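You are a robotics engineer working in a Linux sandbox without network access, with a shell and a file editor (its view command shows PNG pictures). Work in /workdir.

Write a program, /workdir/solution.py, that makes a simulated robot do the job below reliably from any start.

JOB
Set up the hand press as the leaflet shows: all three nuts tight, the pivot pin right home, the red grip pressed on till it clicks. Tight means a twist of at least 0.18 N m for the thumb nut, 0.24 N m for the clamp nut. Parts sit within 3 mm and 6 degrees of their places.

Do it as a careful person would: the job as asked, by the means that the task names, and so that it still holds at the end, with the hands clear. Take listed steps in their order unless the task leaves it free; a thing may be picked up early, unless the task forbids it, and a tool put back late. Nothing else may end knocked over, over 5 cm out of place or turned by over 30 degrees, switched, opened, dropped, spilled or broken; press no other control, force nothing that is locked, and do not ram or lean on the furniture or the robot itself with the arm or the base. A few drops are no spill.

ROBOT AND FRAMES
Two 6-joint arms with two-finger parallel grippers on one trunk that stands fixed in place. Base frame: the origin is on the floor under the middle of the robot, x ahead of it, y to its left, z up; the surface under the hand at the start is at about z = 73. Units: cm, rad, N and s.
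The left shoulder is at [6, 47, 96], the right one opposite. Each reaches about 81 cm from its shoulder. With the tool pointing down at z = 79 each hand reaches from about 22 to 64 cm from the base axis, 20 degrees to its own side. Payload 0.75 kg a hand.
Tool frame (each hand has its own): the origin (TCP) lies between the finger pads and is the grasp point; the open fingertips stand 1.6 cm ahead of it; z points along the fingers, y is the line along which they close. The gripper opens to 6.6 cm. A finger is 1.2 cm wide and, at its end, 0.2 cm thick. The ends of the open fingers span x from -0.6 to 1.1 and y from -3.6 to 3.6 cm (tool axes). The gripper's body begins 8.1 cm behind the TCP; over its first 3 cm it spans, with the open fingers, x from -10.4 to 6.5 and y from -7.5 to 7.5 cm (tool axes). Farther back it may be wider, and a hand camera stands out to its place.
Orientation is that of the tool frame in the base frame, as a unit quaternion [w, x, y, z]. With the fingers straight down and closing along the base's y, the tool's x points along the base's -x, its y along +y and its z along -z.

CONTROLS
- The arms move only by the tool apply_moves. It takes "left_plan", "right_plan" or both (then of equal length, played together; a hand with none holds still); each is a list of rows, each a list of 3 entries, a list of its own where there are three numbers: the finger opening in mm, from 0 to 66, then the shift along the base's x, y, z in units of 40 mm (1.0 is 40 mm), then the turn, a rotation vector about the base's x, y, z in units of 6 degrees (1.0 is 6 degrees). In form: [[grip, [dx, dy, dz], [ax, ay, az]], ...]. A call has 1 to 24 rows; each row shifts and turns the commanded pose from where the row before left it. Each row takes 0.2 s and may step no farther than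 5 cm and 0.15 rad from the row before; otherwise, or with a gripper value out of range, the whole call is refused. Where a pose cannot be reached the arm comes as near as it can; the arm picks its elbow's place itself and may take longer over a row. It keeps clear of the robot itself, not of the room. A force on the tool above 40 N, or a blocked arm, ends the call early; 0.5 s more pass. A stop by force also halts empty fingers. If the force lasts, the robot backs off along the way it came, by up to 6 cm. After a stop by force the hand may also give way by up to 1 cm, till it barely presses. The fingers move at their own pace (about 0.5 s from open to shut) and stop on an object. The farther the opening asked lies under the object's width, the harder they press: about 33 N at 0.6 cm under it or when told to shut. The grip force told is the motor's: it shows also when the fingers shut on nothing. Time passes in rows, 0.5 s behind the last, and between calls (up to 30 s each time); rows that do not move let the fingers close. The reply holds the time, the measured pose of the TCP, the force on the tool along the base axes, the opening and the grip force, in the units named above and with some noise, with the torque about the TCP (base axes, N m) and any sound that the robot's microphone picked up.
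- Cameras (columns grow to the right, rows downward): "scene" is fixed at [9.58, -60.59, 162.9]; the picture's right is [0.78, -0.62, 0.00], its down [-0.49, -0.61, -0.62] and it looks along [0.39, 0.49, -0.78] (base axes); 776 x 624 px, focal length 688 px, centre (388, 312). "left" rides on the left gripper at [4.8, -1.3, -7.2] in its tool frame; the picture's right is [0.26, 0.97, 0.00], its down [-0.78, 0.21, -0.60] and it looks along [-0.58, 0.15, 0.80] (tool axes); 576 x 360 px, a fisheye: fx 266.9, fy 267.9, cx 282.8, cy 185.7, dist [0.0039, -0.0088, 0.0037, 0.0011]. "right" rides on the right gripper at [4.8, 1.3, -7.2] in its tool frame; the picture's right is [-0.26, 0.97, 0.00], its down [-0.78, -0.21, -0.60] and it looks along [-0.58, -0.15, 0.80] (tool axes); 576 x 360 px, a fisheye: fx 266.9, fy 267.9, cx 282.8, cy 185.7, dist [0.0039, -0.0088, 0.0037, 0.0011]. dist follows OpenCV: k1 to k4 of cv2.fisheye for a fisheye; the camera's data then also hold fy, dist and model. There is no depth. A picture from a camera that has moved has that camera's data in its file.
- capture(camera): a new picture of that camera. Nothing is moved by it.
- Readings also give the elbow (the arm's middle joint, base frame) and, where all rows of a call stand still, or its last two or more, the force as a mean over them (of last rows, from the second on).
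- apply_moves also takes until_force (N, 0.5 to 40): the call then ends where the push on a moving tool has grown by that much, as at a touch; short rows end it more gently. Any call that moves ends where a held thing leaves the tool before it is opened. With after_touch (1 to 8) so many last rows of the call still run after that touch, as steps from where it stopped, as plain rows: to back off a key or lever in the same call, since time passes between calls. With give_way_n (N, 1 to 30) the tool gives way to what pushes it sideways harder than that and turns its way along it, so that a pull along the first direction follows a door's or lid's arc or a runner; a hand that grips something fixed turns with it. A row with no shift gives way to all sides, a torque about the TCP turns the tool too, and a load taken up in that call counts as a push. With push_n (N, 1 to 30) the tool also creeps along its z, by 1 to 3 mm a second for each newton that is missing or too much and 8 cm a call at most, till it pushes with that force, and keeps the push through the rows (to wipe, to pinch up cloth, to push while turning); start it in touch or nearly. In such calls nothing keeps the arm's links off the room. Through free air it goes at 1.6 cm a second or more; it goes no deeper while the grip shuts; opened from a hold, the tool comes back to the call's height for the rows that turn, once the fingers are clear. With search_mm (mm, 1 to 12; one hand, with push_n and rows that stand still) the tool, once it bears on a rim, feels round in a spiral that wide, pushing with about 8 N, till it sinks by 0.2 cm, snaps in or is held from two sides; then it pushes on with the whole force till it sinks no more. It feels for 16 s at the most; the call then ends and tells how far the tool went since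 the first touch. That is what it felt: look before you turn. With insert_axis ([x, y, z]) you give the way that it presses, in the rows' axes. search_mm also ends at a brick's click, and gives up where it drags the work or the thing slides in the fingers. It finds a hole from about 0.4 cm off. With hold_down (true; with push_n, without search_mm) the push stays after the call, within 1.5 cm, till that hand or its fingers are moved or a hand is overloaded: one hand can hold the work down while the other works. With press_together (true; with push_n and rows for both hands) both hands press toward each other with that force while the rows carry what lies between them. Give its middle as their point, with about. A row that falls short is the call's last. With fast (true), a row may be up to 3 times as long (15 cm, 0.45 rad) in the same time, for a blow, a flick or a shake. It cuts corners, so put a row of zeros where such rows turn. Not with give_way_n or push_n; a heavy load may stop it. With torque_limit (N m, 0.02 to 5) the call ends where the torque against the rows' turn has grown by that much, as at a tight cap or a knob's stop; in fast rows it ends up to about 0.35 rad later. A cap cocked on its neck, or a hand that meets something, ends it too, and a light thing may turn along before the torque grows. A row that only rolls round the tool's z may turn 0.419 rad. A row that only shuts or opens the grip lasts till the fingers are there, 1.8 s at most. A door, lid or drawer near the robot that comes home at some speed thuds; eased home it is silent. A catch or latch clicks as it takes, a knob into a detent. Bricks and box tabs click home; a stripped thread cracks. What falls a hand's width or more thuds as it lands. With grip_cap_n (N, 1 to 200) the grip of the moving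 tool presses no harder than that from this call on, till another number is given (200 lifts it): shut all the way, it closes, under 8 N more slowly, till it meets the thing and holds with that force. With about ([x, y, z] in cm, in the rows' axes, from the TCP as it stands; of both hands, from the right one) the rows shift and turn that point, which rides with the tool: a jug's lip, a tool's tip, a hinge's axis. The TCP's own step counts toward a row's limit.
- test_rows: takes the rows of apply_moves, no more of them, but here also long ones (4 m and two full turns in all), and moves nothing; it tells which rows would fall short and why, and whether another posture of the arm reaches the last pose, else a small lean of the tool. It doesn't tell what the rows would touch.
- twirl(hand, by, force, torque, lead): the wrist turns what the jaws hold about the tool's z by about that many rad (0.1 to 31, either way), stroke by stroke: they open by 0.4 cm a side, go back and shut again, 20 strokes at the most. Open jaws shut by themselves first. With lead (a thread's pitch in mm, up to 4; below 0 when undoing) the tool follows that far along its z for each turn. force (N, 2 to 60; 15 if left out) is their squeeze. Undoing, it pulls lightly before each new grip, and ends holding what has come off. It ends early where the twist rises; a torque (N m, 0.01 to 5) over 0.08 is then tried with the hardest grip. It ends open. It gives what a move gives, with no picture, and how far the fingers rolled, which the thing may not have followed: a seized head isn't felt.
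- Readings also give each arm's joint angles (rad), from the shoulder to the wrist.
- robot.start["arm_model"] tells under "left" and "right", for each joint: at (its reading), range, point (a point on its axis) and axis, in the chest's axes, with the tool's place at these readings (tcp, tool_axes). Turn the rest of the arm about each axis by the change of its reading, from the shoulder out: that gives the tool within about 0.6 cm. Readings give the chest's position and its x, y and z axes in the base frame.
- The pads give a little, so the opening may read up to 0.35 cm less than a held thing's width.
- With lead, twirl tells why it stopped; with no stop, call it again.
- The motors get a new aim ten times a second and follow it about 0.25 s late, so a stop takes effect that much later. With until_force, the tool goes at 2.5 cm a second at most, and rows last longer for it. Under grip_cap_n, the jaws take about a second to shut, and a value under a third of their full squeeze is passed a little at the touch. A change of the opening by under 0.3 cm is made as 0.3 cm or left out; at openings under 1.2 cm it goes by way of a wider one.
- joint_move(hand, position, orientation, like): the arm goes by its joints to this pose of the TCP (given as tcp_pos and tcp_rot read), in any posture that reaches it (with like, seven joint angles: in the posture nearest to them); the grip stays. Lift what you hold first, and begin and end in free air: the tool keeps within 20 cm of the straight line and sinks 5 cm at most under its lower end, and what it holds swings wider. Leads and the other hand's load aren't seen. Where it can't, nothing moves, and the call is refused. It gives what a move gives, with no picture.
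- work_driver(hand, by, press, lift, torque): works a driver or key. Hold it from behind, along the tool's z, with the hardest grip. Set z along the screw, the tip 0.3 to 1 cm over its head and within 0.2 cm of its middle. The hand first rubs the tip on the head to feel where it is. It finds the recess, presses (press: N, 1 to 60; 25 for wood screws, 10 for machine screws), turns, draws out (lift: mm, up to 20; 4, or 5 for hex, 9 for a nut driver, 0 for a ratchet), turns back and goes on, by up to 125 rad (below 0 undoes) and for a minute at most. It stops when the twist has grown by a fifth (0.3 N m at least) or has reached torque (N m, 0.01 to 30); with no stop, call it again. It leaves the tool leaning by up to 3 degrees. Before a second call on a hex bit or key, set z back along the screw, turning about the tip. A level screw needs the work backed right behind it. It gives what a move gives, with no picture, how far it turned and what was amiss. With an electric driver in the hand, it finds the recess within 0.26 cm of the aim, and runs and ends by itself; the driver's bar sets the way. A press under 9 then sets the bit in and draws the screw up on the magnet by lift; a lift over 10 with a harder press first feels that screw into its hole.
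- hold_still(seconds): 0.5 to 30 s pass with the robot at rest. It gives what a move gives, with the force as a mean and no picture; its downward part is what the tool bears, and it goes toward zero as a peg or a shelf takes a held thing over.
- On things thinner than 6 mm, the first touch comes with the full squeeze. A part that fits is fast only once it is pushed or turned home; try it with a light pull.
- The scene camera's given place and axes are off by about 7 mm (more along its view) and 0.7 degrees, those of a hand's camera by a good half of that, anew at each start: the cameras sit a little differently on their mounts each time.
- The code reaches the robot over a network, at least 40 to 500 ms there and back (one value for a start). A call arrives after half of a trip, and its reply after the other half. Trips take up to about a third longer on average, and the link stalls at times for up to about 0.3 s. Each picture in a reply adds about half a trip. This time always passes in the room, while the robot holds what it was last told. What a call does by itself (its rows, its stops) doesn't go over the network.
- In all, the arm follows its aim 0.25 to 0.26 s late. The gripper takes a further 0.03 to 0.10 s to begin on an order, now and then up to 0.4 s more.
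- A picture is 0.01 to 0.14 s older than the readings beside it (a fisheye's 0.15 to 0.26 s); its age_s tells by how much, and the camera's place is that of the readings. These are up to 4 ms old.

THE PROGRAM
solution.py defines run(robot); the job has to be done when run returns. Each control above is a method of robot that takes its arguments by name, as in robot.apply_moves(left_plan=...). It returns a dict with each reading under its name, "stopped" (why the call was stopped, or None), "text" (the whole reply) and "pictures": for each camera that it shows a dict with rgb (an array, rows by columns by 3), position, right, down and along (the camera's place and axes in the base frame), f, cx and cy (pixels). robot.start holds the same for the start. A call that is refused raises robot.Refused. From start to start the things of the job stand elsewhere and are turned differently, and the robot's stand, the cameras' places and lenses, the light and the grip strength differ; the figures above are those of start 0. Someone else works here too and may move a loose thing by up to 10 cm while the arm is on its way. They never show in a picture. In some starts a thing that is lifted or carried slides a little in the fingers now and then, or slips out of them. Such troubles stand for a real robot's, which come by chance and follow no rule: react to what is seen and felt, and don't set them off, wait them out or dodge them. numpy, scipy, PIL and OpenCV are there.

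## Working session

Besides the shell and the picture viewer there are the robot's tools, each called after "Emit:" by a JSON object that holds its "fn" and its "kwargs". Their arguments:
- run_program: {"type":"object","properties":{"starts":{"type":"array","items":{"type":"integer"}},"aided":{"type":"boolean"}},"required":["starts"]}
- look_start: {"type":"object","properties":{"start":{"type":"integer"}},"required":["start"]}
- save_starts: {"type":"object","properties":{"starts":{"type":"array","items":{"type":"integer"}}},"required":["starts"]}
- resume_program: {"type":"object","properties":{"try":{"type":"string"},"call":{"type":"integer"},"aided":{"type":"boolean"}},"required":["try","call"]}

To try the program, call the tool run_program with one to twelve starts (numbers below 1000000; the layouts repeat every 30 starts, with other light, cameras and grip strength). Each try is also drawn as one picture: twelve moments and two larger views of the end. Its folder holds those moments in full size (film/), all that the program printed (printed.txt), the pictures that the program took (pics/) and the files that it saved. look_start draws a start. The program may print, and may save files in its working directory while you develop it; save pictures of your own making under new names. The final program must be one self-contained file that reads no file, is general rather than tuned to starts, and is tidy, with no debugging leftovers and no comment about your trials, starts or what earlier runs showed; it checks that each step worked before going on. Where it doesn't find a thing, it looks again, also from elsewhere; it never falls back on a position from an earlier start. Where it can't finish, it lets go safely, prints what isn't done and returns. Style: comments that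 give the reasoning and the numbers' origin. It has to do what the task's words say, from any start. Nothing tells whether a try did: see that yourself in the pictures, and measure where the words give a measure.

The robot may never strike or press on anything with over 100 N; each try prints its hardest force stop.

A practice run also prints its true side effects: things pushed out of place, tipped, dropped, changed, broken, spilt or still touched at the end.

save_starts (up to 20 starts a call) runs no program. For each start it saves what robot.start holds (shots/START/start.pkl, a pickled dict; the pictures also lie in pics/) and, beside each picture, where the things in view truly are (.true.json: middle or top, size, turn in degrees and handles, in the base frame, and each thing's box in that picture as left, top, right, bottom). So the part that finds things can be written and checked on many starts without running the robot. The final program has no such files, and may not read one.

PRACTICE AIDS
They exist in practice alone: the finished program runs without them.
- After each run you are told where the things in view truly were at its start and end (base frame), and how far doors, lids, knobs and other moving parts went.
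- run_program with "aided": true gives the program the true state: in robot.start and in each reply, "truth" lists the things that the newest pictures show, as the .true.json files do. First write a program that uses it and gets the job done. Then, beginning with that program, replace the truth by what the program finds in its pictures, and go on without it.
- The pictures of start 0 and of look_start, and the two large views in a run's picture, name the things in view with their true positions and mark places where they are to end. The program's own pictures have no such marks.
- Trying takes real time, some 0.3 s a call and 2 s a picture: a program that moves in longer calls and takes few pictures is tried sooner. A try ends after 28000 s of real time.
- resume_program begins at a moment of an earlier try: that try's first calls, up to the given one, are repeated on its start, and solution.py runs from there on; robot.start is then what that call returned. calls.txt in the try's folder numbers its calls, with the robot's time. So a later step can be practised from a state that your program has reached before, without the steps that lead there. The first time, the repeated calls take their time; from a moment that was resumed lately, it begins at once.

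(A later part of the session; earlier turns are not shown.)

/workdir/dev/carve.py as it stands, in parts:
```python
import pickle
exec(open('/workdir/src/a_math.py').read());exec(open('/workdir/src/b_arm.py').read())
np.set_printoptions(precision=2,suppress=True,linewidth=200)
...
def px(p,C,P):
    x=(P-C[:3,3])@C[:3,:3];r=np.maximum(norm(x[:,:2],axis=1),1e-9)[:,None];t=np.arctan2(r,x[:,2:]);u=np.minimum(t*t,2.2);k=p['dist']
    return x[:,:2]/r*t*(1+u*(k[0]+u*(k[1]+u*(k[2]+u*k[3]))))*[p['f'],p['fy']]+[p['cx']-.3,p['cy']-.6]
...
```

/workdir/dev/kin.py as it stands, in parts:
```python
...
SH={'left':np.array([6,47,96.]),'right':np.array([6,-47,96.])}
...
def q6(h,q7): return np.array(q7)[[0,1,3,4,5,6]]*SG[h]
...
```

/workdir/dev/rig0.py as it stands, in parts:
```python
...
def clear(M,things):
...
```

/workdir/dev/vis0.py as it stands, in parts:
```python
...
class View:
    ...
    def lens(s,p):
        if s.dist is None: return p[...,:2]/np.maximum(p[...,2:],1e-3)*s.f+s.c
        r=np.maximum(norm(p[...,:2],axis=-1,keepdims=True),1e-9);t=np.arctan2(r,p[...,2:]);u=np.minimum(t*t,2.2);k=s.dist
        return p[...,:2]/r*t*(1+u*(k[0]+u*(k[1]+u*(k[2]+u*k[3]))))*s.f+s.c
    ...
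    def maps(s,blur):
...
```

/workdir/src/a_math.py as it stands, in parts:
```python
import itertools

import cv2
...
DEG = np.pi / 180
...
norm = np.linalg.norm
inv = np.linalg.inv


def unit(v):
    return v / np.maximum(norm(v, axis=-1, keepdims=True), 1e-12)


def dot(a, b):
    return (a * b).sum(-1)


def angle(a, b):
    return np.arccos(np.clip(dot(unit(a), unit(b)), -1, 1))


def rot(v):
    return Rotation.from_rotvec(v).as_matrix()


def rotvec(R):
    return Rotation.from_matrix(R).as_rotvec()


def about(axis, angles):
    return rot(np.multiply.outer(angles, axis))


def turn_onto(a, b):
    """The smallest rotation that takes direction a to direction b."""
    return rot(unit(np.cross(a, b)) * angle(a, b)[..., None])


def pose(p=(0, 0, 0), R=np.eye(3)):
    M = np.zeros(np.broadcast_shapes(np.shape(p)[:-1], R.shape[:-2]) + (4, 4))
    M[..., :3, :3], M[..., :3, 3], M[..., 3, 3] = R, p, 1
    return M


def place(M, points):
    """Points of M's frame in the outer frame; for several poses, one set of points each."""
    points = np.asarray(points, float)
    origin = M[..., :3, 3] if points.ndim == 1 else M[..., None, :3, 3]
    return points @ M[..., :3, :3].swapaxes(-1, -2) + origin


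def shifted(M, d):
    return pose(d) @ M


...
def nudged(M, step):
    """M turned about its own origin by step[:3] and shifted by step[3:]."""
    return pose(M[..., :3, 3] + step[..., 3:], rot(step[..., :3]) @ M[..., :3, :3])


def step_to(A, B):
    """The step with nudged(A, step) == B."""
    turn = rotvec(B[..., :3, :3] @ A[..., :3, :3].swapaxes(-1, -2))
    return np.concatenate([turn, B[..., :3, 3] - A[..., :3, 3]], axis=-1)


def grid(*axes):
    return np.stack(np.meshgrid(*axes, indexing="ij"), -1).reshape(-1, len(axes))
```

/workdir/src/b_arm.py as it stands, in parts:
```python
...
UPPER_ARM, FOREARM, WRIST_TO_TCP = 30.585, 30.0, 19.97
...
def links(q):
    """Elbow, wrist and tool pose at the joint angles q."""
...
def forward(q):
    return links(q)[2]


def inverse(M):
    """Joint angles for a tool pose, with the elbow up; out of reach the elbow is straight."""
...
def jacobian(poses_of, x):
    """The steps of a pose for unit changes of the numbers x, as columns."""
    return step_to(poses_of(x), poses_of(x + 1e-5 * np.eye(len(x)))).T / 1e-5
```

View /workdir/tmp/a.jpg

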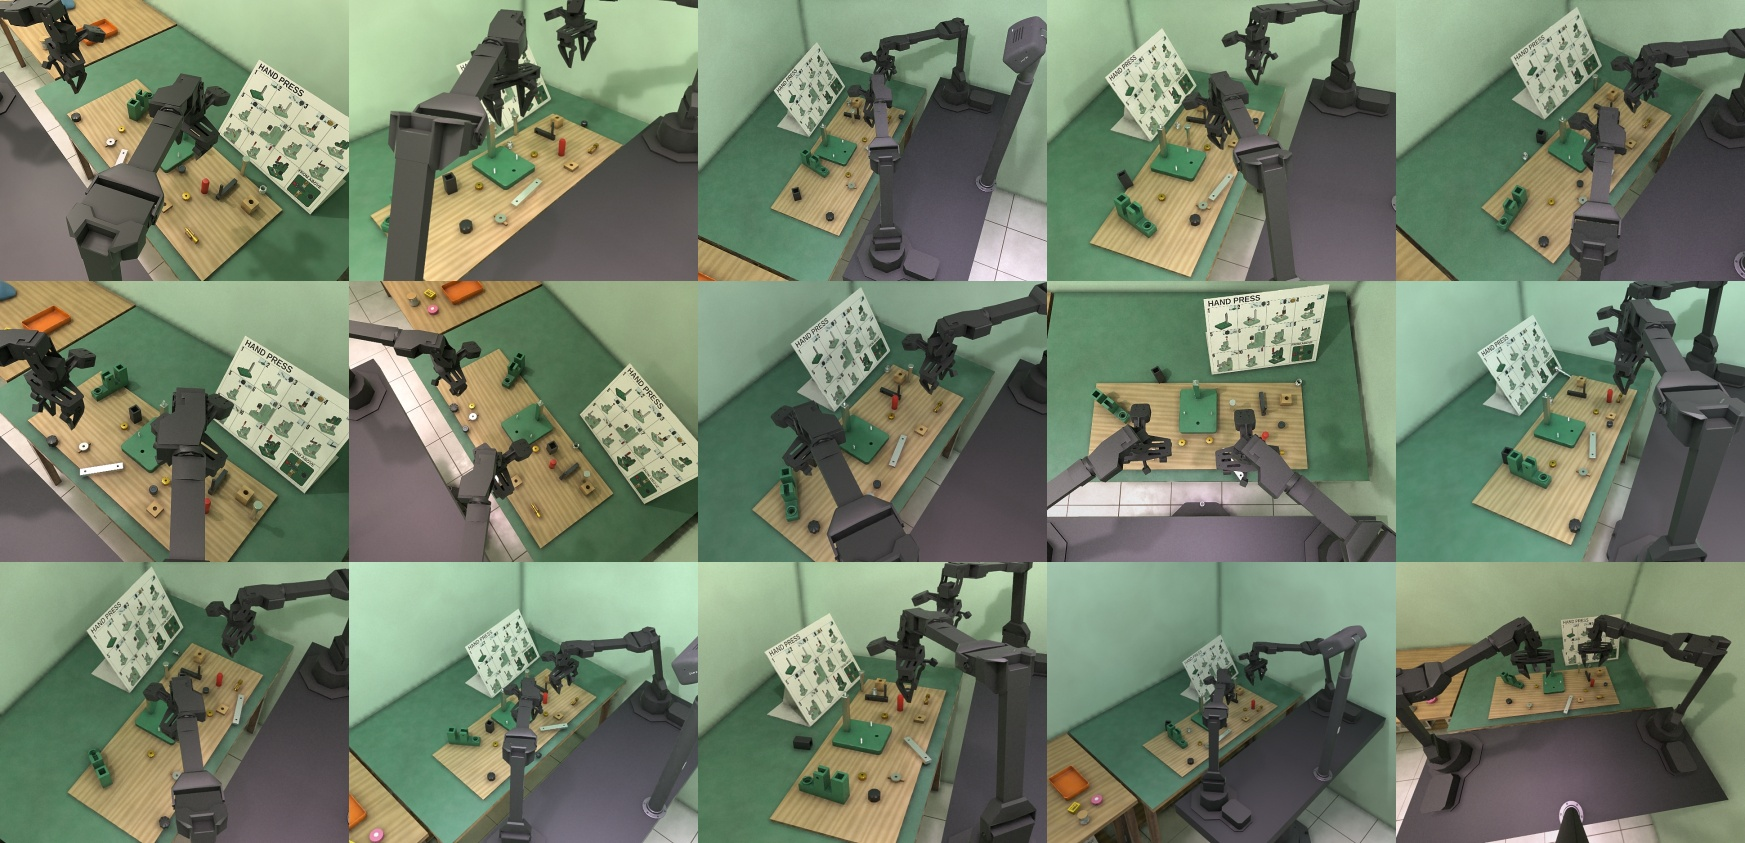

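```bash
cd /workdir && cp src/a_math.py src/c_solid.py dev/ && sed -i 's#/workdir/src/#/workdir/dev/#' dev/vis0.py && cat > src/c_solid.py <<'EOF'
# ---------------------------------------------------------------- shapes

class Solid:
    """A rectangle of half sizes (a, b), grown by the radii of a profile [(radius, z), ...].

    That covers boxes, rounded boxes and turned parts; a profile of one point is the rim of a hole.
    `pieces` are the short bits of edge that can show in a picture: middle, direction and the
    normals of the two faces. `creases` tells which of them show even where they are no outline.
    """

    def __init__(self, profile, frame=np.eye(4), a=0.0, b=0.0, creases=None, sharpness=1.0):
        profile = np.array(profile, float)
        self.flat = len(profile) == 1
        steps = 9 if profile[:, 0].max() > 0.5 else 6 if a == 0 else 2
        turns = np.concatenate([np.linspace(k, k + 1, steps + 1) for k in range(4)]) * np.pi / 2
        outward = about(Z, turns) @ X
        corners = np.repeat([[a, b, 0], [-a, b, 0], [-a, -b, 0], [a, -b, 0]], steps + 1, axis=0)
        rings = [corners + r * outward + z * Z for r, z in profile]
        slopes = unit(np.diff(profile, axis=0)[:, ::-1] * [1, -1])
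        faces = [unit(outward + np.roll(outward, -1, 0)) * s + Z * c
                 for s, c in [(0, 1 if self.flat else -1), *slopes, (0, 1)]]
        edges = []
        for i, ring in enumerate(rings):
            shows = itertools.repeat(creases is None or i in creases)
            edges += zip(ring, np.roll(ring, -1, 0), faces[i], faces[i + 1], shows)
            if i:
                shows = (steps == 2) & (np.arange(len(ring)) % 3 == 1)
                edges += zip(rings[i - 1], ring, faces[i], np.roll(faces[i], 1, 0), shows)
        pieces, shown = [], []
        for p, q, n1, n2, shows in edges:
            count = int(np.ceil(norm(q - p) / (0.35 + 0.03 * max(a, b)) - 1e-6))
            # With this sense, the face that is seen tells on which side of an outline the part lies.
            along = (q - p) * np.copysign(1, (q - p) @ np.cross(n1, n2))
            pieces += [[p + (q - p) * (k + 0.5) / count, along / count, n1, n2] for k in range(count)]
            shown += [shows * sharpness] * count
        self.pieces, self.creases = np.array(pieces) @ frame[:3, :3].T, np.array(shown)
        self.pieces[:, 0] += frame[:3, 3]
        self.vertices = place(frame, np.vstack(rings))
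        normals = np.vstack([about(Z, np.arange(12) * np.pi / 6) @ X, Z, -Z]) @ frame[:3, :3].T
        self.hull = np.c_[normals, -(self.vertices @ normals.T).max(0)]


def box(xs, ys, zs, corner=0.0, soft=0.0):
    """A box whose upright edges have the radius `corner` and whose others have the radius `soft`."""
    corner = max(corner, soft)
    sizes = pose([np.mean(xs), np.mean(ys), 0]), np.ptp(xs) / 2 - corner, np.ptp(ys) / 2 - corner
    if not soft:
        return Solid([(corner, z) for z in zs], *sizes)
    arc = soft * np.array([(1, 0), (0.293, 0.293), (0, 1)])
    profile = [(corner - r, zs[0] + z) for r, z in arc] + [(corner - r, zs[1] - z) for r, z in arc[::-1]]
    return Solid(profile, *sizes, creases=(1, 4), sharpness=0.3)    # only a broad change of shade


def rod(radius, zs, x=0.0, y=0.0):
    return Solid([(radius, z) for z in zs], pose([x, y, 0]))


def rim(centre, radius=0.0, square=0.0, facing=0):
    """The mouth of a round or square hole, facing up or turned by `facing` degrees about x."""
    return Solid([(radius, 0)], pose(centre, about(X, facing * DEG)), square, square)


def outside(hull, points):
    """About how far points lie outside a hull of planes; below zero inside it."""
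    return (points @ hull[:, :3].T + hull[:, 3]).max(-1)


def passage(hull, starts, steps):
    """The multiples of `steps` at which lines enter and leave a hull."""
    rate = steps @ hull[:, :3].T + 1e-12
    at = -(starts @ hull[:, :3].T + hull[:, 3]) / rate
    return np.where(rate < 0, at, -np.inf).max(-1), np.where(rate > 0, at, np.inf).min(-1)


def hidden(eyes, points, hulls):
    blocked = np.zeros((points - eyes).shape[:-1], bool)
    for hull in hulls:
        enter, leave = passage(hull, eyes, points - eyes)
        blocked |= np.maximum(enter, 0) < np.minimum(leave, 1)
    return blocked


def grown(hulls, margin):
    return [hull - [0, 0, 0, margin] for hull in hulls]


class Shape:
    """Solids joined into one thing of one colour."""

    def __init__(self, colour, *solids):
        self.colour = colour
        self.solids = [s for s in solids if not s.flat]
        pieces, creases, owners = [], [], []
        for s in solids:
            bare = np.ones(len(s.pieces), bool)
            for other in self.solids:
                bare &= s.flat or other is s or outside(other.hull, s.pieces[:, 0]) > 0.05
            pieces += list(s.pieces[bare])
            creases += list(s.creases[bare])
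            owners += [-1 if s.flat else self.solids.index(s)] * bare.sum()
        self.pieces, self.creases, self.owners = np.array(pieces), np.array(creases), np.array(owners)
        self.vertices = np.vstack([s.vertices for s in self.solids])
        self.centre = (self.vertices.min(0) + self.vertices.max(0)) / 2
        self.radius = norm(self.vertices - self.centre, axis=1).max()
        self.points = thinned(self.pieces[:, 0], 0.5 + 0.15 * self.radius)


def thinned(points, cell):
    return points[np.unique(np.floor(points / cell), axis=0, return_index=True)[1]]
EOF
cat > src/d_parts.py <<'EOF'
# ---------------------------------------------------------------- the press and its parts

# All work is done in the press's frame: its origin lies under the middle of the base, on the work
# board, with the column toward +x. The sizes were measured in close pictures by the hand cameras.
TABLE, BOARD_X, BOARD_Y = -0.9, (-21.73, 11.72), (-40, 40)
PLATE_TOP, COLUMN_X, COLUMN_TOP, SPINDLE_TOP = 2.0, 5.5, 15.6, 17.2
STUD_X, STUD_Y, STUD_TOP, DIE_X = -1.4, 5.0, 4.0, -5.0
RAM_HOLDER = np.array([4, -33, 4])

BOARD = Shape("wood", box(BOARD_X, BOARD_Y, (TABLE, 0)))
HOLDERS = Shape("wood", box((2.2, 5.8), (-34.8, -31.2), (0, 4)), rim(RAM_HOLDER, 0.73),
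                box((-17.8, -14.2), (-17.8, -14.2), (0, 1.2)), rim((-16, -16, 1.2), 0.625),
                box((-18.4, -13.6), (15.62, 16.38), (0, 0.8)),
                box((-16.8, -15.2), (-29.2, -26.8), (0, 1.55)))
BASE = Shape("green", Solid([(1.25, 0), (1.25, 1.8), (1.05, PLATE_TOP)], a=7.25, b=5.75, sharpness=0.3),
             rim((DIE_X, 0, PLATE_TOP), 0.61))
POSTS = Shape("steel", box((4.5, 6.5), (-1, 1), (PLATE_TOP, COLUMN_TOP), 0.05),
              rod(0.39, (COLUMN_TOP, SPINDLE_TOP), COLUMN_X),
              *[rod(0.29, (PLATE_TOP, STUD_TOP), STUD_X, y) for y in (-STUD_Y, STUD_Y)])
FIXED = [BOARD, BASE, POSTS, HOLDERS]

FENCE = Shape("steel", box((-6.6, 6.6), (-1.1, 1.1), (0, 1.2)),
              *[rim((x, 0, z), 0.354, facing=f) for x in (-5, 5) for z, f in ((1.2, 0), (0, 180))])
DIE = Shape("dark", Solid([(0.47, 0), (0.57, 0.1), (0.57, 1.1)]),
            Solid([(1.29, 1.1), (1.29, 2.33), (1.12, 2.5)], creases=(0, 2)))
SPACER = Shape("dark", box((-1.6, 1.6), (-1.6, 1.6), (0, 5.5), 0.3),
               rim((0, 0, 5.5), square=1.07), rim((0, 0, 0), square=1.07, facing=180))
THUMB_NUT = Shape("brass", Solid([(1.17, 0), (1.25, 0.08), (1.25, 1.2), (1.17, 1.28)], creases=(1, 2)),
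                  rim((0, 0, 1.28), 0.305), rim((0, 0, 0), 0.305, facing=180))
HEAD = Shape("green", box((-1.8, 1.8), (-1.8, 1.8), (0, 8.4), soft=0.2), rim((0, 0, 8.4), square=1.06),
             box((-12.5, 0), (-1.8, 1.8), (0, 2.8), soft=0.2),
             box((-7.2, -4), (-1.8, 1.8), (0.5, 6.17), soft=0.2),
             box((-7.2, -4), (0.755, 1.8), (1, 8.6), soft=0.2),
             box((-7.2, -4), (-1.8, -0.755), (1, 8.6), soft=0.2),
             box((-4.45, -4), (-1.8, 1.8), (1, 8.6), soft=0.2),
             rim((-5.8, 1.8, 7.2), 0.43, facing=-90), rim((-5.8, -1.8, 7.2), 0.43, facing=90),
             rod(1.6, (2.8, 3.3), -10.5), rim((-10.5, 0, 3.3), 1.155))
WASHER = Shape("steel", rod(1.5, (0, 0.4)), rim((0, 0, 0.4), 0.42), rim((0, 0, 0), 0.42, facing=180))
CLAMP_NUT = Shape("dark", Solid([(1.6, 0), (1.7, 0.1), (1.7, 1.9), (1.6, 2)], creases=(1, 2)))
SPRING = Shape("steel", rod(1.06, (0, 2.2)), rim((0, 0, 2.2), 0.85), rim((0, 0, 0), 0.85, facing=180))
RAM = Shape("steel", Solid([(0.39, 0), (0.69, 1), (0.69, 8)], creases=(0,)), rod(1.19, (8, 9.15)))
LEVER = Shape("dark", box((-4.48, 4.52), (-0.68, 0.68), (0, 1.98)),
              Solid([(0.48, 1.98), (0.48, 7.4), (0.38, 7.5)], pose([-3.39, 0, 0])),
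              rim((3.22, 0.68, 1), 0.43, facing=-90), rim((3.22, -0.68, 1), 0.43, facing=90))
PIN = Shape("brass", Solid([(0.18, 0), (0.4, 0.6), (0.4, 4.2)], creases=(0,)), rod(0.79, (4.2, 5.5)))
GRIP = Shape("red", Solid([(1.185, 0), (1.1, 0.4), (1.03, 1), (1.155, 2.2), (1.18, 5), (1.13, 5.9), (0.9, 6.35)],
                          creases=(0, 6)))
# The leaflet leans back by 30 degrees on its stand; its frame lies at the middle of its lower edge.
LEAFLET = Shape("white", Solid([(0, 0), (0, 30)], pose(R=about(Y, 30 * DEG)), a=0.15, b=21))
EOF
cat > src/e_vision.py <<'EOF'
# ---------------------------------------------------------------- pictures

class Lens:
    """A hand camera's fisheye, after OpenCV's model."""

    def __init__(self, picture):
        self.size = np.array(picture["rgb"].shape[1::-1])
        self.focal = np.array([picture["f"], picture["fy"]])
        self.centre = np.array([picture["cx"], picture["cy"]]) - 0.5    # counted from a pixel's middle
        self.terms = np.r_[picture["dist"][::-1], 1]

    def project(self, points):
        across = np.hypot(points[..., :1], points[..., 1:2]) + 1e-9
        off_axis = np.arctan2(across, points[..., 2:])
        bent = off_axis * np.polyval(self.terms, np.minimum(off_axis ** 2, 2.2))
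        return points[..., :2] * (bent / across) * self.focal + self.centre

    def open_area(self, bodies):
        """The pixels inside the lens's dark rim that none of these convex bodies covers."""
        area = np.zeros(self.size[::-1], np.uint8)
        cv2.circle(area, self.centre.astype(int).tolist(), int(1.08 * self.focal[0]), 1, -1)
        cv2.rectangle(area, (0, 0), (self.size - 1).tolist(), 0, 7)
        for points in bodies:
            ahead = points[angle(points, Z) < 80 * DEG]
            if len(ahead) > 2:
                cv2.fillConvexPoly(area, cv2.convexHull(self.project(ahead).astype(np.int32)), 0)
        return cv2.erode(area, np.ones((7, 7))) > 0


def lookup(image, pixels):
    at = (pixels + 0.5).astype(int)
    return image[at[..., 1].clip(0, image.shape[0] - 1), at[..., 0].clip(0, image.shape[1] - 1)]


def blurred(image, sigma):
    return cv2.GaussianBlur(image.astype(np.float32), (0, 0), sigma)


def above(values, limit, width):
    """A soft comparison, from 0 to 1."""
    return 0.5 + 0.5 * np.tanh((values - limit) / width)


class View:
    """One picture, with the pose of its camera and the parts of the robot that were in its way."""
    FAINT = 0.035       # a step of this share of the brightness per pixel is just above grain

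    def __init__(self, rgb, lens, camera, bodies):
        self.rgb, self.lens, self.pose = rgb, lens, camera
        self.open = lens.open_area(bodies)
        self.robot = grown([hull_of(points) for points in bodies], 0.15)
        self.wood = np.array([205, 175, 125])
        self.maps = {}

    def pixels(self, points):
        return self.lens.project((points - self.pose[:3, 3]) @ self.pose[:3, :3])

    def shows(self, points, hulls):
        return lookup(self.open, self.pixels(points)) & ~hidden(self.pose[:3, 3], points, hulls)

    def balance(self, hulls):
        """Take the bare board as the measure for brightness and colour cast."""
        points = grid(np.arange(*BOARD_X), np.arange(*BOARD_Y), [0.05])
        points = points[self.shows(points, hulls)]
        if len(points) > 50:
            self.wood = np.percentile(lookup(self.rgb, self.pixels(points)), 60, axis=0)
        self.maps.clear()

    @functools.cached_property
    def channels(self):
        """Brightness and two colour differences, and the brightness of the surroundings."""
        mix = np.array([[0.33, 0.33, 0.33], [0.8, -0.8, 0], [0.35, 0.35, -0.7]]) / 255
        image = blurred(self.rgb @ mix.T, 0.6)
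        return image, blurred(image[..., 0], 3) + 0.15

    def likeness(self, colour):
        red, green, blue = np.log((blurred(self.rgb, 0.8) + 8) / np.float32(self.wood + 8)).transpose(2, 0, 1)
        light, warm, cold = (red + green + blue) / 3, red - green, blue - green
        if colour == "wood":
            return above(warm, -0.14, 0.04) * above(cold, -0.3, 0.1) * above(-cold, -0.24, 0.05)
        if colour == "green":
            return above(-warm, 0.4, 0.1)
        if colour == "dark":
            return above(-light, 0.65, 0.2) * above(warm, -0.4, 0.1) * above(cold, 0.05, 0.1)
        if colour == "brass":
            return above(-cold, 0.25, 0.1) * above(-warm, -0.4, 0.1)
        if colour == "red":
            return above(warm, 0.45, 0.15)
        return above(light, -0.5, 0.2) * above(warm, -0.42, 0.06) * above(cold - warm, 0.18, 0.08)

    def coarse_maps(self, colour, blur):
        """Where the colour lies, and the edges with their doubled direction, so that clutter cancels."""
        if (colour, blur) not in self.maps:
            tint = blurred(self.likeness(colour) * self.open, blur) / (blurred(self.open, blur) + 1e-3)
            self.maps[colour, blur] = tint.astype(np.float16)
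        if blur not in self.maps:
            image, level = self.channels
            gx, gy = cv2.Sobel(image, -1, 1, 0) / 8, cv2.Sobel(image, -1, 0, 1) / 8
            xx, xy, yy = dot(gx, gx), dot(gx, gy), dot(gy, gy)
            edges = np.dstack([xx - yy, 2 * xy]) / (xx + yy + (self.FAINT * level) ** 2)[..., None]
            self.maps[blur] = (blurred(edges * self.open[..., None], blur / 2) * (1 + blur / 6)).astype(np.float16)
        return self.maps[colour, blur], self.maps[blur]

    def trace(self, middles, directions):
        """Pixel, outward normal and length of edge pieces given in the camera's frame."""
        a, b = self.lens.project(middles - directions / 2), self.lens.project(middles + directions / 2)
        return (a + b) / 2, unit(b - a)[:, ::-1] * [-1, 1], norm(b - a, axis=1)

    def rate(self, shape, poses, blur):
        """For each pose: the length of outline that the picture bears out, and the length in view."""
        stride = slice(None, None, 1 + 2 * (len(shape.pieces) // (1400 if blur < 3 else 500)))
        middles, directions, first, second = shape.pieces[stride].swapaxes(0, 1)
        seen_from = inv(self.pose) @ poses
        eyes = inv(seen_from)[:, :3, 3]
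        facing = eyes @ first.T > dot(middles, first), eyes @ second.T > dot(middles, second)
        which, piece = np.nonzero(facing[0] != facing[1])
        R, side = seen_from[which, :3, :3], np.where(facing[0][which, piece], 1, -1)[:, None]
        pixel, outward, length = self.trace(np.einsum("nij,nj->ni", R, middles[piece]) + seen_from[which, :3, 3],
                                            np.einsum("nij,nj->ni", R, directions[piece] * side))
        tint, edges = self.coarse_maps(shape.colour, blur)
        nx, ny = outward.T
        edge = dot(lookup(edges, pixel), np.c_[nx * nx - ny * ny, 2 * nx * ny])
        inner, outer = [lookup(tint, pixel + k * blur * outward).astype(float) for k in (-1, 1)]
        length *= lookup(self.open, pixel)
        found = edge * (0.25 + 0.25 * inner) + 0.5 * (inner - outer)
        return np.bincount(which, length * found, len(poses)), np.bincount(which, length, len(poses))

    def edges(self, shape, M, hulls):
        """The edge pieces that should show: points, pixels, normals, lengths and weights."""
        eye = place(inv(M), self.pose[:3, 3])
        first, second = dot((eye - shape.pieces[:, :1]), shape.pieces[:, 2:]).T > 0
        weight = np.where(first != second, 1, shape.creases * first)
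        keep = np.flatnonzero(weight)
        for i, solid in enumerate(shape.solids):
            behind = hidden(eye, shape.pieces[keep, 0], grown([solid.hull], -0.07))
            keep = keep[~behind | (shape.owners[keep] == i)]
        seen_from = inv(self.pose) @ M
        points, near = place(M, shape.pieces[keep, 0]), place(seen_from, shape.pieces[keep, 0])
        pixel, normal, length = self.trace(near, shape.pieces[keep, 1] @ seen_from[:3, :3].T)
        free = lookup(self.lens.open_area([]), pixel)
        free[free] = ~(hidden(np.zeros(3), near[free], self.robot)
                       | hidden(self.pose[:3, 3], points[free], grown(hulls, -0.04)))
        length = np.minimum(length, 8)
        return points[free], pixel[free], normal[free], length[free], (weight[keep] * length / 4)[free]

    def probe(self, pixel, normal, length, reach):
        """How far along each normal the picture has an edge, and how distinct that is (0 to 1)."""
        image, level = self.channels
        steps = np.arange(-reach - 1, reach + 1.01, 0.5)
        line = pixel[:, None] + steps[:, None] * normal[:, None]
        aside = (normal[:, ::-1] * [1, -1] * length[:, None] / 3)[:, None]
        profile = sum(cv2.remap(image, np.float32(line + k * aside), None, cv2.INTER_CUBIC,
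                                borderMode=cv2.BORDER_REPLICATE) for k in (-1, 0, 1)) / 3
        slope = norm(profile[:, 2:] - profile[:, :-2], axis=2) / lookup(level, pixel)[:, None]
        a, b, c, steps = slope[:, :-2], slope[:, 1:-1], slope[:, 2:], steps[2:-2]
        distinct = b * b / (b * b + self.FAINT ** 2) * ((b >= a) & (b > c))
        best = np.arange(len(b)), (distinct * np.sqrt(b) * np.exp(-1.5 * (steps / reach) ** 2)).argmax(1)
        between = (0.25 * (c - a) / np.maximum(2 * b - a - c, 1e-6)).clip(-0.25, 0.25)
        return steps[best[1]] + between[best], distinct[best]

    def evidence(self, shape, M, hulls, reach, pivot):
        """What the edges say about a step of the shape about the pivot."""
        points, pixel, normal, length, weight = self.edges(shape, M, hulls)
        if not len(points):
            return Evidence()
        offset, distinct = self.probe(pixel, normal, length, reach)
        gain = np.stack([dot(self.pixels(points + 1e-3 * a) - self.pixels(points), normal) * 1e3
                         for a in (X, Y, Z)], 1)
        J = np.c_[np.cross(points - pivot, gain), gain]
        # An edge is found to 0.25 px, but neighbours err alike, so each counts as good to 0.6 px.
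        trust = weight * distinct / (1 + (2.5 * offset / reach) ** 2) ** 2 / 0.6 ** 2
        return Evidence(J.T @ (J * trust[:, None]), J.T @ (trust * offset),
                        weight @ (distinct * np.exp(-(offset / 1.2) ** 4)), weight.sum())


@dataclasses.dataclass
class Evidence:
    """Normal equations for a step, and how much of the expected edge length was found."""
    information: np.ndarray = dataclasses.field(default_factory=lambda: np.zeros((6, 6)))
    pull: np.ndarray = dataclasses.field(default_factory=lambda: np.zeros(6))
    found: float = 0.0
    expected: float = 0.0

    def __add__(self, other):
        return Evidence(self.information + other.information, self.pull + other.pull,
                        self.found + other.found, self.expected + other.expected)

    @property
    def support(self):
        return self.found / (self.expected + 2)


def evolve(rate, vary, population, stages, parents=12, children=25):
    """Keep the best of a population and scatter new ones round them, ever more finely."""
    for blur, scale in stages:
        rating = rate(population, blur)
        best = population[np.argsort(-rating)[:parents]]
        population = np.concatenate([best, vary(np.repeat(best, children, axis=0), scale)])
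    return best[0], rating.max()
EOF
cat > src/f_arm.py <<'EOF'
# ---------------------------------------------------------------- one arm

def loft(sections, spacing):
    """Points that fill a body with the cross sections [(z, x0, x1, y0, y1), ...]."""
    def spaced(a, b):
        return np.linspace(a, b, int((b - a) / spacing) + 2)

    heights, *bounds = np.transpose(sections)
    layers = [(z, [np.interp(z, heights, b) for b in bounds]) for z in spaced(heights[0], heights[-1])]
    return np.vstack([grid(spaced(*b[:2]), spaced(*b[2:]), [z]) for z, b in layers])


def hull_of(points):
    return np.unique(ConvexHull(points).equations.round(3), axis=0)


# The hand in its tool frame, from its outlines in pictures; a finger's y counts from its pad.
FINGERTIP = loft([(-2, -1.55, 1.8, 0.05, 1.9), (0.45, -0.65, 1.15, 0, 0.8), (1.62, -0.15, 0.9, 0, 0.25)], 0.62)
FINGER_ROOT = loft([(-7, -2.4, 2.4, 0.4, 2.8), (-5.3, -3, 3, 0.4, 2.8), (-2, -1.55, 1.8, 0.05, 1.9)], 1.7)
PALM = [loft(sections, 2.2) for sections in (
    [(-9.9, -4, 3.2, -7.5, 7.5), (-6.8, -2.8, 3, -7.5, 7.5)],       # rail
    [(-9.2, 3, 6.5, -3, 3), (-6.2, 3, 6.5, -3, 3)],                 # camera
    [(-16, -12.5, -3, -3.2, 3.2), (-9.3, -11, -3, -3.2, 3.2)],      # bracket
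    [(-23, -3.5, 3.5, -3.5, 3.5), (-10, -3, 2.5, -3.2, 3.2)])]      # motors
FOREARM_POINTS = loft([(-3, -3.5, 3.5, -3.5, 3.5), (FOREARM, -3.5, 3.5, -3.5, 3.5)], 4)


def both_fingers(points, opening):
    return [(points + Y * opening / 2) * [1, side, 1] for side in (1, -1)]


class Arm:
    """Relates an arm's readings to where its hand truly is in the press's frame, and moves it.

    Joint angles q are always as the motors read them. The truth differs by 18 fixed errors: of
    the joints' zeros, the shoulder's place and the camera's mount. Each picture refines them.
    """
    # The ranges less some room; the elbow stays bent and the wrist clear of its flip at zero.
    LOWEST = np.array([-100, -70, 29, -150, 13, -165]) * DEG
    HIGHEST = np.array([100, 67, 160, 150, 115, 165]) * DEG
    # A joint rests this far behind its aim, in the direction it came from.
    FRICTION = np.array([0.1, 1.0, 0.4, 0.25, 0.2, 0.25]) * DEG
    # What the fixed errors leave unexplained in one picture.
    WOBBLE = np.diag([0.08 * DEG] * 3 + [0.04] * 3) ** 2

    def __init__(self, robot, readings, side):
        self.robot, self.readings, self.side = robot, readings, side
        self.sign = 1 if side == "left" else -1
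        self.stand = pose([6, 47 * self.sign, 96])
        picture = robot.start["pictures"][side]
        self.lens = Lens(picture)
        self.mount = inv(self.tcp_read()) @ self.camera_read(picture)
        # Until it is seen, the press may be anywhere that both arms reach, on a board on the table.
        self.guess = shifted(self.stand, [-50, 0, -73 + TABLE])
        self.errors = np.zeros(18)
        self.covariance = np.diag(np.r_[np.array([1.5, 1.5, 1.5, 3, 3, 3, 0.4, 0.4, 3]) * DEG, 6, 6, 0.6,
                                        [0.4 * DEG] * 3, [0.3] * 3]) ** 2
        self.sag = np.array([0, -1.1, -0.4, 0, 0, 0]) * DEG
        self.aim = self.q
        self.opening = OPEN

    def read(self, name):
        return np.array(self.readings[f"{self.side}_{name}"])

    def tcp_read(self):
        return pose(self.read("tcp_pos"), Rotation.from_quat(np.roll(self.read("tcp_rot"), -1)).as_matrix())

    @staticmethod
    def camera_read(picture):
        return pose(picture["position"], rot(rotvec(np.transpose([picture[k] for k in ("right", "down", "along")]))))

    @property
    def q(self):
        return inverse(inv(self.stand) @ self.tcp_read())   # the TCP is read more finely than the joints

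    @property
    def width(self):
        return float(self.read("gripper_width"))

    @property
    def shoulder(self):
        return nudged(self.guess, self.errors[6:12])

    def tool(self, q=None):
        return self.shoulder @ forward((self.q if q is None else q) + self.errors[:6])

    def solve(self, tool):
        return inverse(inv(self.shoulder) @ tool) - self.errors[:6]

    def reaches(self, q):
        bent = q[..., 2] + self.errors[2] > self.LOWEST[2]
        # Rolled far round, the hand's bracket meets the forearm unless the wrist is fairly straight.
        bracket = q[..., 4] < np.interp(np.abs(q[..., 5]), [60 * DEG, 90 * DEG], [115 * DEG, 76 * DEG])
        return (q > self.LOWEST).all(-1) & (q < self.HIGHEST).all(-1) & bent & bracket

    def camera(self, q, errors):
        return (nudged(self.guess, errors[..., 6:12]) @ forward(q + errors[..., :6])
                @ nudged(self.mount, errors[..., 12:]))

    def camera_doubt(self, q):
        """How the camera's pose depends on the errors, and its covariance."""
        J = jacobian(lambda errors: self.camera(q, errors), self.errors)
        return J, J @ self.covariance @ J.T + self.WOBBLE

    def learn(self, q, camera, information):
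        """One step of an iterated Kalman filter with a camera pose found in a picture."""
        before = self.errors
        for _ in range(3):
            J, doubt = self.camera_doubt(q)
            gain = self.covariance @ J.T @ inv(doubt + inv(information))
            self.errors = before + gain @ (step_to(self.camera(q, self.errors), camera) + J @ (self.errors - before))
        self.covariance = self.covariance - gain @ J @ self.covariance
        self.covariance = (self.covariance + self.covariance.T) / 2

    def fingers(self):
        return both_fingers(FINGERTIP, self.width) + both_fingers(FINGER_ROOT, self.width)

    def forearm(self, q):
        elbow, wrist, _ = links(q + self.errors[:6])
        return self.shoulder @ pose(elbow, turn_onto(Z, wrist - elbow))

    def bodies(self):
        return [place(self.tool(), b) for b in self.fingers() + PALM] + [place(self.forearm(self.q), FOREARM_POINTS)]

    def jump(self, q):
        """Go by the joints. Unlike rows, this tells the motors' aim outright and picks the posture."""
        M = self.stand @ forward(q + self.sag)
        like = np.insert(q * [-self.sign, 1, 1, -self.sign, 1, -self.sign], 2, 0)
        self.readings.update(self.robot.joint_move(
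            hand=self.side, position=M[:3, 3].tolist(), like=like.tolist(),
            orientation=np.roll(Rotation.from_matrix(M[:3, :3]).as_quat(), 1).tolist()))
        self.aim = q + self.sag

    def send(self, aims, **options):
        """Play joint aims as rows. Returns why the robot stopped early, or None."""
        aims = np.array(aims)
        for part in np.array_split(aims, -(-len(aims) // 24)):
            poses = forward(np.vstack([self.aim, part]))
            rows = [[10 * self.opening, (s[3:] / 4).tolist(), (s[:3] / (6 * DEG)).tolist()]
                    for s in step_to(poses[:-1], poses[1:])]
            self.readings.update(self.robot.apply_moves(**{self.side + "_plan": rows}, **options))
            self.aim = part[-1]
            if self.readings["stopped"]:
                self.aim = self.q
                return self.readings["stopped"]
        return None

    def follow(self, path, **options):
        """Move through joint angles, aiming ahead of them by the joints' sag and friction."""
        way = np.diff(np.vstack([self.q, path]), axis=0)
        return self.send(spaced_out([self.aim, *(path + self.sag + self.FRICTION * np.tanh(way / (0.03 * DEG)))],
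                                    4.8, 0.145), **options)

    def glide(self, goal, pace=0.5, **options):
        """Move the tool in a straight line, by `pace` a row."""
        start = self.tool()
        step = step_to(start, goal)
        count = int(max(norm(step[3:]) / pace, norm(step[:3]) / 0.08)) + 1
        return self.follow(self.solve(nudged(start, np.outer(np.arange(1, count + 1) / count, step))), **options)


def spaced_out(corners, shift, turn):
    """Joint angles after the first of `corners` and through the rest, in bounded steps of the tool."""
    path = []
    for a, b in zip(corners, corners[1:]):
        poses = forward(np.linspace(a, b, 9))
        steps = step_to(poses[:-1], poses[1:])
        count = int(8 * max(norm(steps[:, 3:], axis=1).max() / shift, norm(steps[:, :3], axis=1).max() / turn,
                            np.abs(b - a).max() / 8 / 0.2)) + 1
        path += list(np.linspace(a, b, count + 1)[1:])
    return np.array(path)
EOF
python3 - <<'EOF'
p='/workdir/src/a_math.py';s=open(p).read()
s=s.replace("import itertools\n","import dataclasses\nimport functools\nimport itertools\n").replace("inv = np.linalg.inv\n","inv = np.linalg.inv\nrandom = np.random.default_rng(0)\n")
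open(p,'w').write(s)
p='/workdir/src/f_arm.py';s=open(p).read()
s=s.replace("# The hand in its tool frame","OPEN = 6.6\n# The hand in its tool frame")
open(p,'w').write(s)
EOF
git init -q 2>/dev/null; printf 'runs\nshots\ntmp\npics\nstart0\n__pycache__\n' > .gitignore; git add -A >/dev/null 2>&1; git -c user.name=a -c user.email=a@b commit -qm wip; git status --short | head -3; mv src/b_arm.py src/b_kin.py; sed -i 's/b_arm/b_kin/' dev/carve.py
```

```text
bash: git: command not found
bash: git: command not found
```

```bash
cd /workdir && rm -f .gitignore && cat > build.sh <<'EOF'
#!/bin/bash
# concatenates src/*.py into dev/core.py (and, with an argument, into solution.py)
cd /workdir; python3 - "$@" <<'PY'
import glob,sys
s='\n\n\n'.join(open(f).read().strip('\n') for f in sorted(glob.glob('src/*.py')))+'\n'
open('dev/core.py','w').write(s)
if sys.argv[1:]: open('solution.py','w').write(s+(''.join('\n\n'+open(f).read() for f in sys.argv[1:] if f!='final')))
PY
EOF
chmod +x build.sh; ./build.sh; cd dev; cat > /tmp/k.py <<'EOF'
import sys,pickle,time;sys.path.insert(0,'/workdir/dev');t=time.time()
from core import *
print(time.time()-t,len(FINGERTIP),len(FINGER_ROOT),[len(p) for p in PALM],len(FOREARM_POINTS),{k:len(v.pieces) for k,v in list(globals().items()) if isinstance(v,Shape)})
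np.set_printoptions(precision=3,suppress=True,linewidth=200)
tcp=lambda st,h:pose(st[h+'_tcp_pos'],Rotation.from_quat(np.roll(st[h+'_tcp_rot'],-1)).as_matrix())
v=lambda M:np.r_[rotvec(M[:3,:3])/DEG,M[:3,3]]
for h in('left','right'):
    D=[]
    for s in range(30):
        d=pickle.load(open(f'/workdir/shots/{s}/start.pkl','rb'));D.append(v(inv(tcp(d,h))@Arm.camera_read(d['pictures'][h])))
    print(h,np.mean(D,0),np.std(D,0));print(np.array(D[:3]))
    for r in ['005_start0','005_start1','005_start2','004_start0','008_start0']:
        D=[v(inv(tcp(l['st'],h))@Arm.camera_read(l['pic'])) for l in pickle.load(open(f'/workdir/runs/{r}/log.pkl','rb')) if l['cam']==h]
        if D: print(r,np.mean(D,0),np.std(D,0))
EOF
python3 /tmp/k.py
```

```text
0.5838649272918701 117 48 [104, 36, 108, 142] 90 {'BOARD': 308, 'HOLDERS': 560, 'BASE': 626, 'POSTS': 1092, 'FENCE': 252, 'DIE': 540, 'SPACER': 300, 'THUMB_NUT': 432, 'HEAD': 1212, 'WASHER': 200, 'CLAMP_NUT': 464, 'SPRING': 424, 'RAM': 1224, 'LEVER': 720, 'PIN': 644, 'GRIP': 1132, 'LEAFLET': 548}
left [-31.16  -23.969  72.463   4.838  -1.285  -7.231] [0.086 0.076 0.079 0.037 0.028 0.013]
[[-31.108 -23.88   72.518   4.843  -1.273  -7.217]
 [-31.197 -23.946  72.476   4.86   -1.262  -7.222]
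 [-31.09  -23.907  72.384   4.811  -1.283  -7.227]]
005_start0 [-31.099 -23.921  72.46    4.85   -1.277  -7.248] [0.074 0.027 0.033 0.02  0.016 0.012]
005_start1 [-31.118 -23.998  72.47    4.872  -1.274  -7.228] [0.061 0.033 0.044 0.023 0.021 0.008]
005_start2 [-31.164 -23.986  72.352   4.837  -1.249  -7.223] [0.04  0.03  0.014 0.008 0.008 0.008]
004_start0 [-31.145 -23.962  72.479   4.836  -1.266  -7.245] [0.076 0.067 0.058 0.035 0.026 0.023]
008_start0 [-31.116 -23.942  72.405   4.869  -1.257  -7.239] [0.046 0.049 0.045 0.016 0.011 0.014]
right [-25.65  -33.393 100.821   4.818   1.263  -7.207] [0.077 0.069 0.076 0.095 0.083 0.016]
[[-25.561 -33.389 100.837   4.79    1.216  -7.23 ]
 [-25.666 -33.337 100.829   4.765   1.171  -7.197]
 [-25.565 -33.327 100.759   4.947   1.261  -7.206]]
005_start0 [-25.623 -33.273 100.881   4.873   1.203  -7.253] [0.029 0.048 0.056 0.019 0.017 0.012]
005_start1 [-25.748 -33.365 100.811   4.88    1.155  -7.226] [0.048 0.03  0.037 0.014 0.016 0.016]
005_start2 [-25.628 -33.233 100.793   4.929   1.354  -7.233] [0.039 0.018 0.003 0.006 0.005 0.004]
004_start0 [-25.7   -33.36  100.853   4.854   1.257  -7.222] [0.067 0.07  0.051 0.061 0.074 0.056]
```

```bash
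cd /workdir/dev; cat > /tmp/k.py <<'EOF'
import sys,pickle,time;sys.path.insert(0,'/workdir/dev')
from core import *
import kin
np.set_printoptions(precision=2,suppress=True,linewidth=200)
MOUNT={'left':pose([4.838,-1.275,-7.23],rot([-0.5437,-0.4183,1.2648])),'right':pose([4.838,1.275,-7.23],rot([-0.4481,-0.5825,1.7599]))}
tcp=lambda st,h:pose(st[h+'_tcp_pos'],Rotation.from_quat(np.roll(st[h+'_tcp_rot'],-1)).as_matrix())
k=np.r_[[1/DEG]*3,[10]*3]
for h in('left','right'):
    S=pose(kin.SH[h]);D=[];Q=[]
    for s in range(30):
        d=pickle.load(open(f'/workdir/shots/{s}/start.pkl','rb'));A=S@forward(kin.q6(h,d['arm_model'][h]['at']));B=S@forward(kin.q6(h,d[h+'_joint angles']))
        D.append(np.r_[step_to(A,tcp(d,h))*k,step_to(A,Arm.camera_read(d['pictures'][h])@inv(MOUNT[h]))*k,step_to(A,B)*k]);Q.append(kin.q6(h,d['arm_model'][h]['at']))
    print(h,'tcp | cam | joints  minus model');print(np.mean(D,0));print(np.std(D,0));print(np.array(D)[:6,[3,4,5,9,10,11,15,16,17]],np.abs(np.exp(4096j*np.array(Q)).mean(0)))
    for r in ['005_start0','005_start1','005_start2']:
        D=[]
        for l in pickle.load(open(f'/workdir/runs/{r}/log.pkl','rb')):
            if l['cam']==h: B=S@forward(kin.q6(h,l['st'][h+'_joint angles']));D.append(np.r_[step_to(B,tcp(l['st'],h))*k,step_to(B,Arm.camera_read(l['pic'])@inv(MOUNT[h]))*k])
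        print(r,np.mean(D,0),B[:3,3])
EOF
python3 /tmp/k.py
```

```text
left tcp | cam | joints  minus model
[-0.01 -0.05  0.06  0.06  0.09 -0.04 -0.01 -0.06  0.06  0.07 -0.   -0.03 -0.    0.01 -0.   -0.03 -0.01 -0.02]
[0.03 0.06 0.04 0.11 0.1  0.1  0.04 0.04 0.06 0.3  0.28 0.11 0.04 0.04 0.05 0.2  0.24 0.25]
[[ 0.03  0.03  0.12 -0.13  0.06 -0.08  0.07  0.29 -0.59]
 [ 0.   -0.02 -0.08 -0.21  0.18 -0.13  0.08  0.26 -0.23]
 [ 0.23  0.24  0.07  0.4   0.19 -0.02  0.02 -0.06 -0.18]
 [ 0.1  -0.06 -0.08 -0.46 -0.09 -0.17 -0.2   0.17 -0.54]
 [-0.17  0.36 -0.07  0.32 -0.38  0.09 -0.03  0.29  0.18]
 [ 0.08  0.25  0.11 -0.09 -0.11  0.03  0.12 -0.19  0.46]] [0.14 0.1  0.2  0.09 0.23 0.18]
005_start0 [-0.05  0.01  0.02 -0.1   0.12 -0.15 -0.03  0.08  0.03 -0.29  0.26 -0.15] [41.75 12.24 94.38]
005_start1 [ 0.    0.01  0.06 -0.27 -0.12 -0.26 -0.02  0.02  0.03 -0.49  0.03 -0.46] [41.95 12.08 94.5 ]
005_start2 [ 0.    0.   -0.06 -0.5  -0.23 -0.15 -0.08  0.03  0.01 -0.25 -0.04 -0.18] [41.77 12.32 94.36]
right tcp | cam | joints  minus model
[ 0.02 -0.05 -0.02  0.11  0.   -0.05 -0.01 -0.04 -0.02  0.3  -0.15 -0.28 -0.01  0.   -0.    0.04 -0.07 -0.04]
[0.04 0.05 0.03 0.1  0.11 0.12 0.04 0.04 0.07 1.   0.82 0.11 0.05 0.04 0.04 0.15 0.24 0.31]
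[[ 0.03 -0.08 -0.21  0.42 -0.77 -0.25  0.05  0.24  0.28]
 [-0.04 -0.13  0.06  0.65 -1.14 -0.3  -0.03  0.1  -0.03]
 [ 0.01  0.04 -0.12 -1.19 -0.11 -0.41  0.12  0.   -0.47]
 [ 0.09 -0.04 -0.12  1.56 -0.73 -0.38 -0.    0.38 -0.05]
 [ 0.24  0.11 -0.01  0.84  0.95 -0.19  0.26 -0.11 -0.  ]
 [ 0.25 -0.01 -0.06  1.36  0.58 -0.17  0.07 -0.13  0.42]] [0.23 0.22 0.08 0.3  0.3  0.12]
005_start0 [ 0.09 -0.08 -0.08  0.37 -0.29 -0.07  0.07  0.02 -0.07  0.48 -1.1  -0.22] [ 41.71 -12.07  94.19]
005_start1 [ 0.03 -0.01 -0.05  0.12 -0.06 -0.03  0.07 -0.04 -0.    0.67 -1.08 -0.25] [ 41.89 -12.13  94.06]
005_start2 [ 0.04 -0.05 -0.05  0.01 -0.23  0.13 -0.03  0.02  0.04 -1.22 -0.13 -0.49] [ 41.77 -12.1   93.96]
```

```bash
cd /workdir/dev; sed -i '/^for h in/,$d' /tmp/k.py; cat >> /tmp/k.py <<'EOF'
for h in('left','right'):
    D=[];A=[]
    for l in pickle.load(open(f'/workdir/runs/004_start0/log.pkl','rb')):
        if l['cam']==h: B=tcp(l['st'],h);D.append(step_to(B,Arm.camera_read(l['pic'])@inv(MOUNT[h]))*k);A.append(B)
    D=np.array(D);A=np.array(A);print(h,D.mean(0),D.std(0))
    if h=='right': print(np.c_[D[:,3:],A[:,:3,3],A[:,:3,2]][::2])
EOF
python3 /tmp/k.py
```

```text
left [ 0.03  0.07 -0.   -0.32  0.33 -0.08] [0.05 0.04 0.05 0.18 0.16 0.2 ]
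right [ 0.02  0.06  0.01  0.11 -1.04 -0.3 ] [0.04 0.04 0.05 0.14 0.18 0.19]
[[ -0.06  -1.01  -0.29  45.93 -20.13  80.3    0.1    0.15  -0.98]
 [  0.41  -0.94  -0.72  42.37 -18.33  80.69   0.46   0.22  -0.86]
 [  0.23  -1.37  -0.21  58.06 -41.81  80.67   0.51   0.64  -0.57]
 [  0.14  -0.79  -0.28  59.32 -29.61  86.92   0.27  -0.42  -0.87]
 [  0.07  -0.94  -0.48  56.91 -28.12  83.97   0.62  -0.56  -0.55]
 [  0.15  -1.14  -0.13  51.89 -37.24  80.89   0.53   0.64  -0.56]
 [  0.27  -0.98  -0.32  36.99 -35.47  81.18  -0.17  -0.08  -0.98]
 [  0.25  -0.95  -0.16  29.67 -33.29  79.75   0.76  -0.21  -0.61]
 [  0.03  -0.63  -0.43  38.33 -22.83  79.34   0.42  -0.61  -0.67]
 [  0.24  -0.91  -0.13  47.04 -30.33  83.89  -0.05   0.15  -0.99]
 [  0.2   -1.28  -0.3   42.26 -29.15  80.35   0.82  -0.    -0.57]
 [ -0.07  -1.26  -0.32  54.33 -12.61  89.38   0.39   0.76  -0.52]
 [  0.14  -1.17  -0.25  47.12 -13.72  83.63   0.11  -0.16  -0.98]
 [ -0.07  -1.05   0.02  51.65 -17.79  81.18  -0.15   0.53  -0.83]
 [  0.15  -1.1   -0.73  40.92 -10.96  80.41   0.59  -0.11  -0.8 ]
 [ -0.03  -0.77  -0.19  39.95 -44.61  99.54   0.18   0.01  -0.98]]
```

Emit:
{"fn": "run_program", "kwargs": {"starts": [5,18]}}

```text
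start 5: the program ran to its end; ended at 64 s after 28 calls; force stops 0; side effects: none; picture: runs/011_start5/film.png
truly, at the start (base frame, cm): lower die middle [26.8, -6.7, 74.3], turned 90.0 degrees; guide fence middle [33.6, 7.7, 74.5], turned 131.0 degrees; square spacer middle [66.6, 12.9, 74.6], turned -61.0 degrees; press head middle [56.7, 33.3, 78.2], turned 109.0 degrees; thick washer middle [34.5, 18.5, 74.9], turned -90.0 degrees; return spring middle [58.8, -7.6, 75.0], turned -73.0 degrees; press ram middle [52.1, -12.7, 78.5], turned 25.0 degrees; press lever middle [53.3, -21.8, 77.6], turned -85.0 degrees; pivot pin middle [34.5, -26.1, 75.5], turned -39.0 degrees; thumb nut middle [50.4, 12.6, 74.5], turned -17.0 degrees; thumb nut middle [42.3, -9.2, 74.5], turned 103.0 degrees; clamp nut middle [27.9, 17.6, 74.6], turned -134.0 degrees; lever grip middle [39.5, -15.5, 77.1], turned 67.0 degrees; press work board middle [45.5, 2.5, 75.4], turned -90.0 degrees; press base middle [50.5, 2.5, 82.5], turned -90.0 degrees
truly, at the end (base frame, cm): lower die middle [26.8, -6.7, 74.3], turned 90.0 degrees; guide fence middle [33.6, 7.7, 74.5], turned 131.0 degrees; square spacer middle [66.6, 12.9, 74.6], turned -61.0 degrees; press head middle [56.7, 33.3, 78.2], turned 109.0 degrees; thick washer middle [34.5, 18.5, 74.9], turned -90.0 degrees; return spring middle [58.8, -7.6, 75.0], turned -73.0 degrees; press ram middle [52.1, -12.7, 78.5], turned 25.0 degrees; press lever middle [53.3, -21.8, 77.6], turned -85.0 degrees; pivot pin middle [34.5, -26.1, 75.5], turned -39.0 degrees; thumb nut middle [50.4, 12.6, 74.5], turned -17.0 degrees; thumb nut middle [42.3, -9.2, 74.5], turned 103.0 degrees; clamp nut middle [27.9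, 17.6, 74.6], turned -134.0 degrees; lever grip middle [39.5, -15.5, 77.1], turned 67.0 degrees
cpu 5.973624657

start 18: the program ran to its end; ended at 87 s after 30 calls; force stops 0; side effects: none; picture: runs/011_start18/film.png
truly, at the start (base frame, cm): lower die middle [33.3, -7.5, 75.1], turned -113.0 degrees; guide fence middle [35.9, 5.2, 74.5], turned 109.0 degrees; square spacer middle [60.5, 23.8, 76.6], turned 4.0 degrees; press head middle [50.2, 26.9, 78.2], turned -94.0 degrees; thick washer middle [34.5, 18.5, 74.9], turned -90.0 degrees; return spring middle [62.2, -12.6, 75.0], turned -126.0 degrees; press ram middle [66.7, -36.0, 75.1], turned -105.0 degrees; press lever middle [53.3, -21.8, 77.6], turned -85.0 degrees; pivot pin middle [34.5, -26.1, 75.5], turned -38.0 degrees; thumb nut middle [45.6, 19.2, 74.5], turned 2.0 degrees; thumb nut middle [41.2, -13.8, 74.5], turned -54.0 degrees; clamp nut middle [29.7, 37.4, 74.9], turned 142.0 degrees; lever grip middle [38.5, -23.7, 77.1], turned -73.0 degrees; press work board middle [45.5, 2.5, 75.4], turned -90.0 degrees; press base middle [50.5, 2.5, 82.5], turned -90.0 degrees
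truly, at the end (base frame, cm): lower die middle [33.3, -7.5, 75.1], turned -113.0 degrees; guide fence middle [35.9, 5.2, 74.5], turned 109.0 degrees; square spacer middle [60.5, 23.8, 76.6], turned 4.0 degrees; press head middle [50.2, 26.9, 78.2], turned -94.0 degrees; thick washer middle [34.5, 18.5, 74.9], turned -90.0 degrees; return spring middle [62.2, -12.6, 75.0], turned -126.0 degrees; press ram middle [66.7, -36.0, 75.1], turned -105.0 degrees; press lever middle [53.3, -21.8, 77.6], turned -85.0 degrees; pivot pin middle [34.5, -26.1, 75.5], turned -38.0 degrees; thumb nut middle [45.6, 19.2, 74.5], turned 2.0 degrees; thumb nut middle [41.2, -13.8, 74.5], turned -54.0 degrees; clamp nut middle [29.7, 37.4, 74.9], turned 142.0 degrees; lever grip middle [38.5, -23.7, 77.1], turned -73.0 degrees
cpu 6.238784804
```

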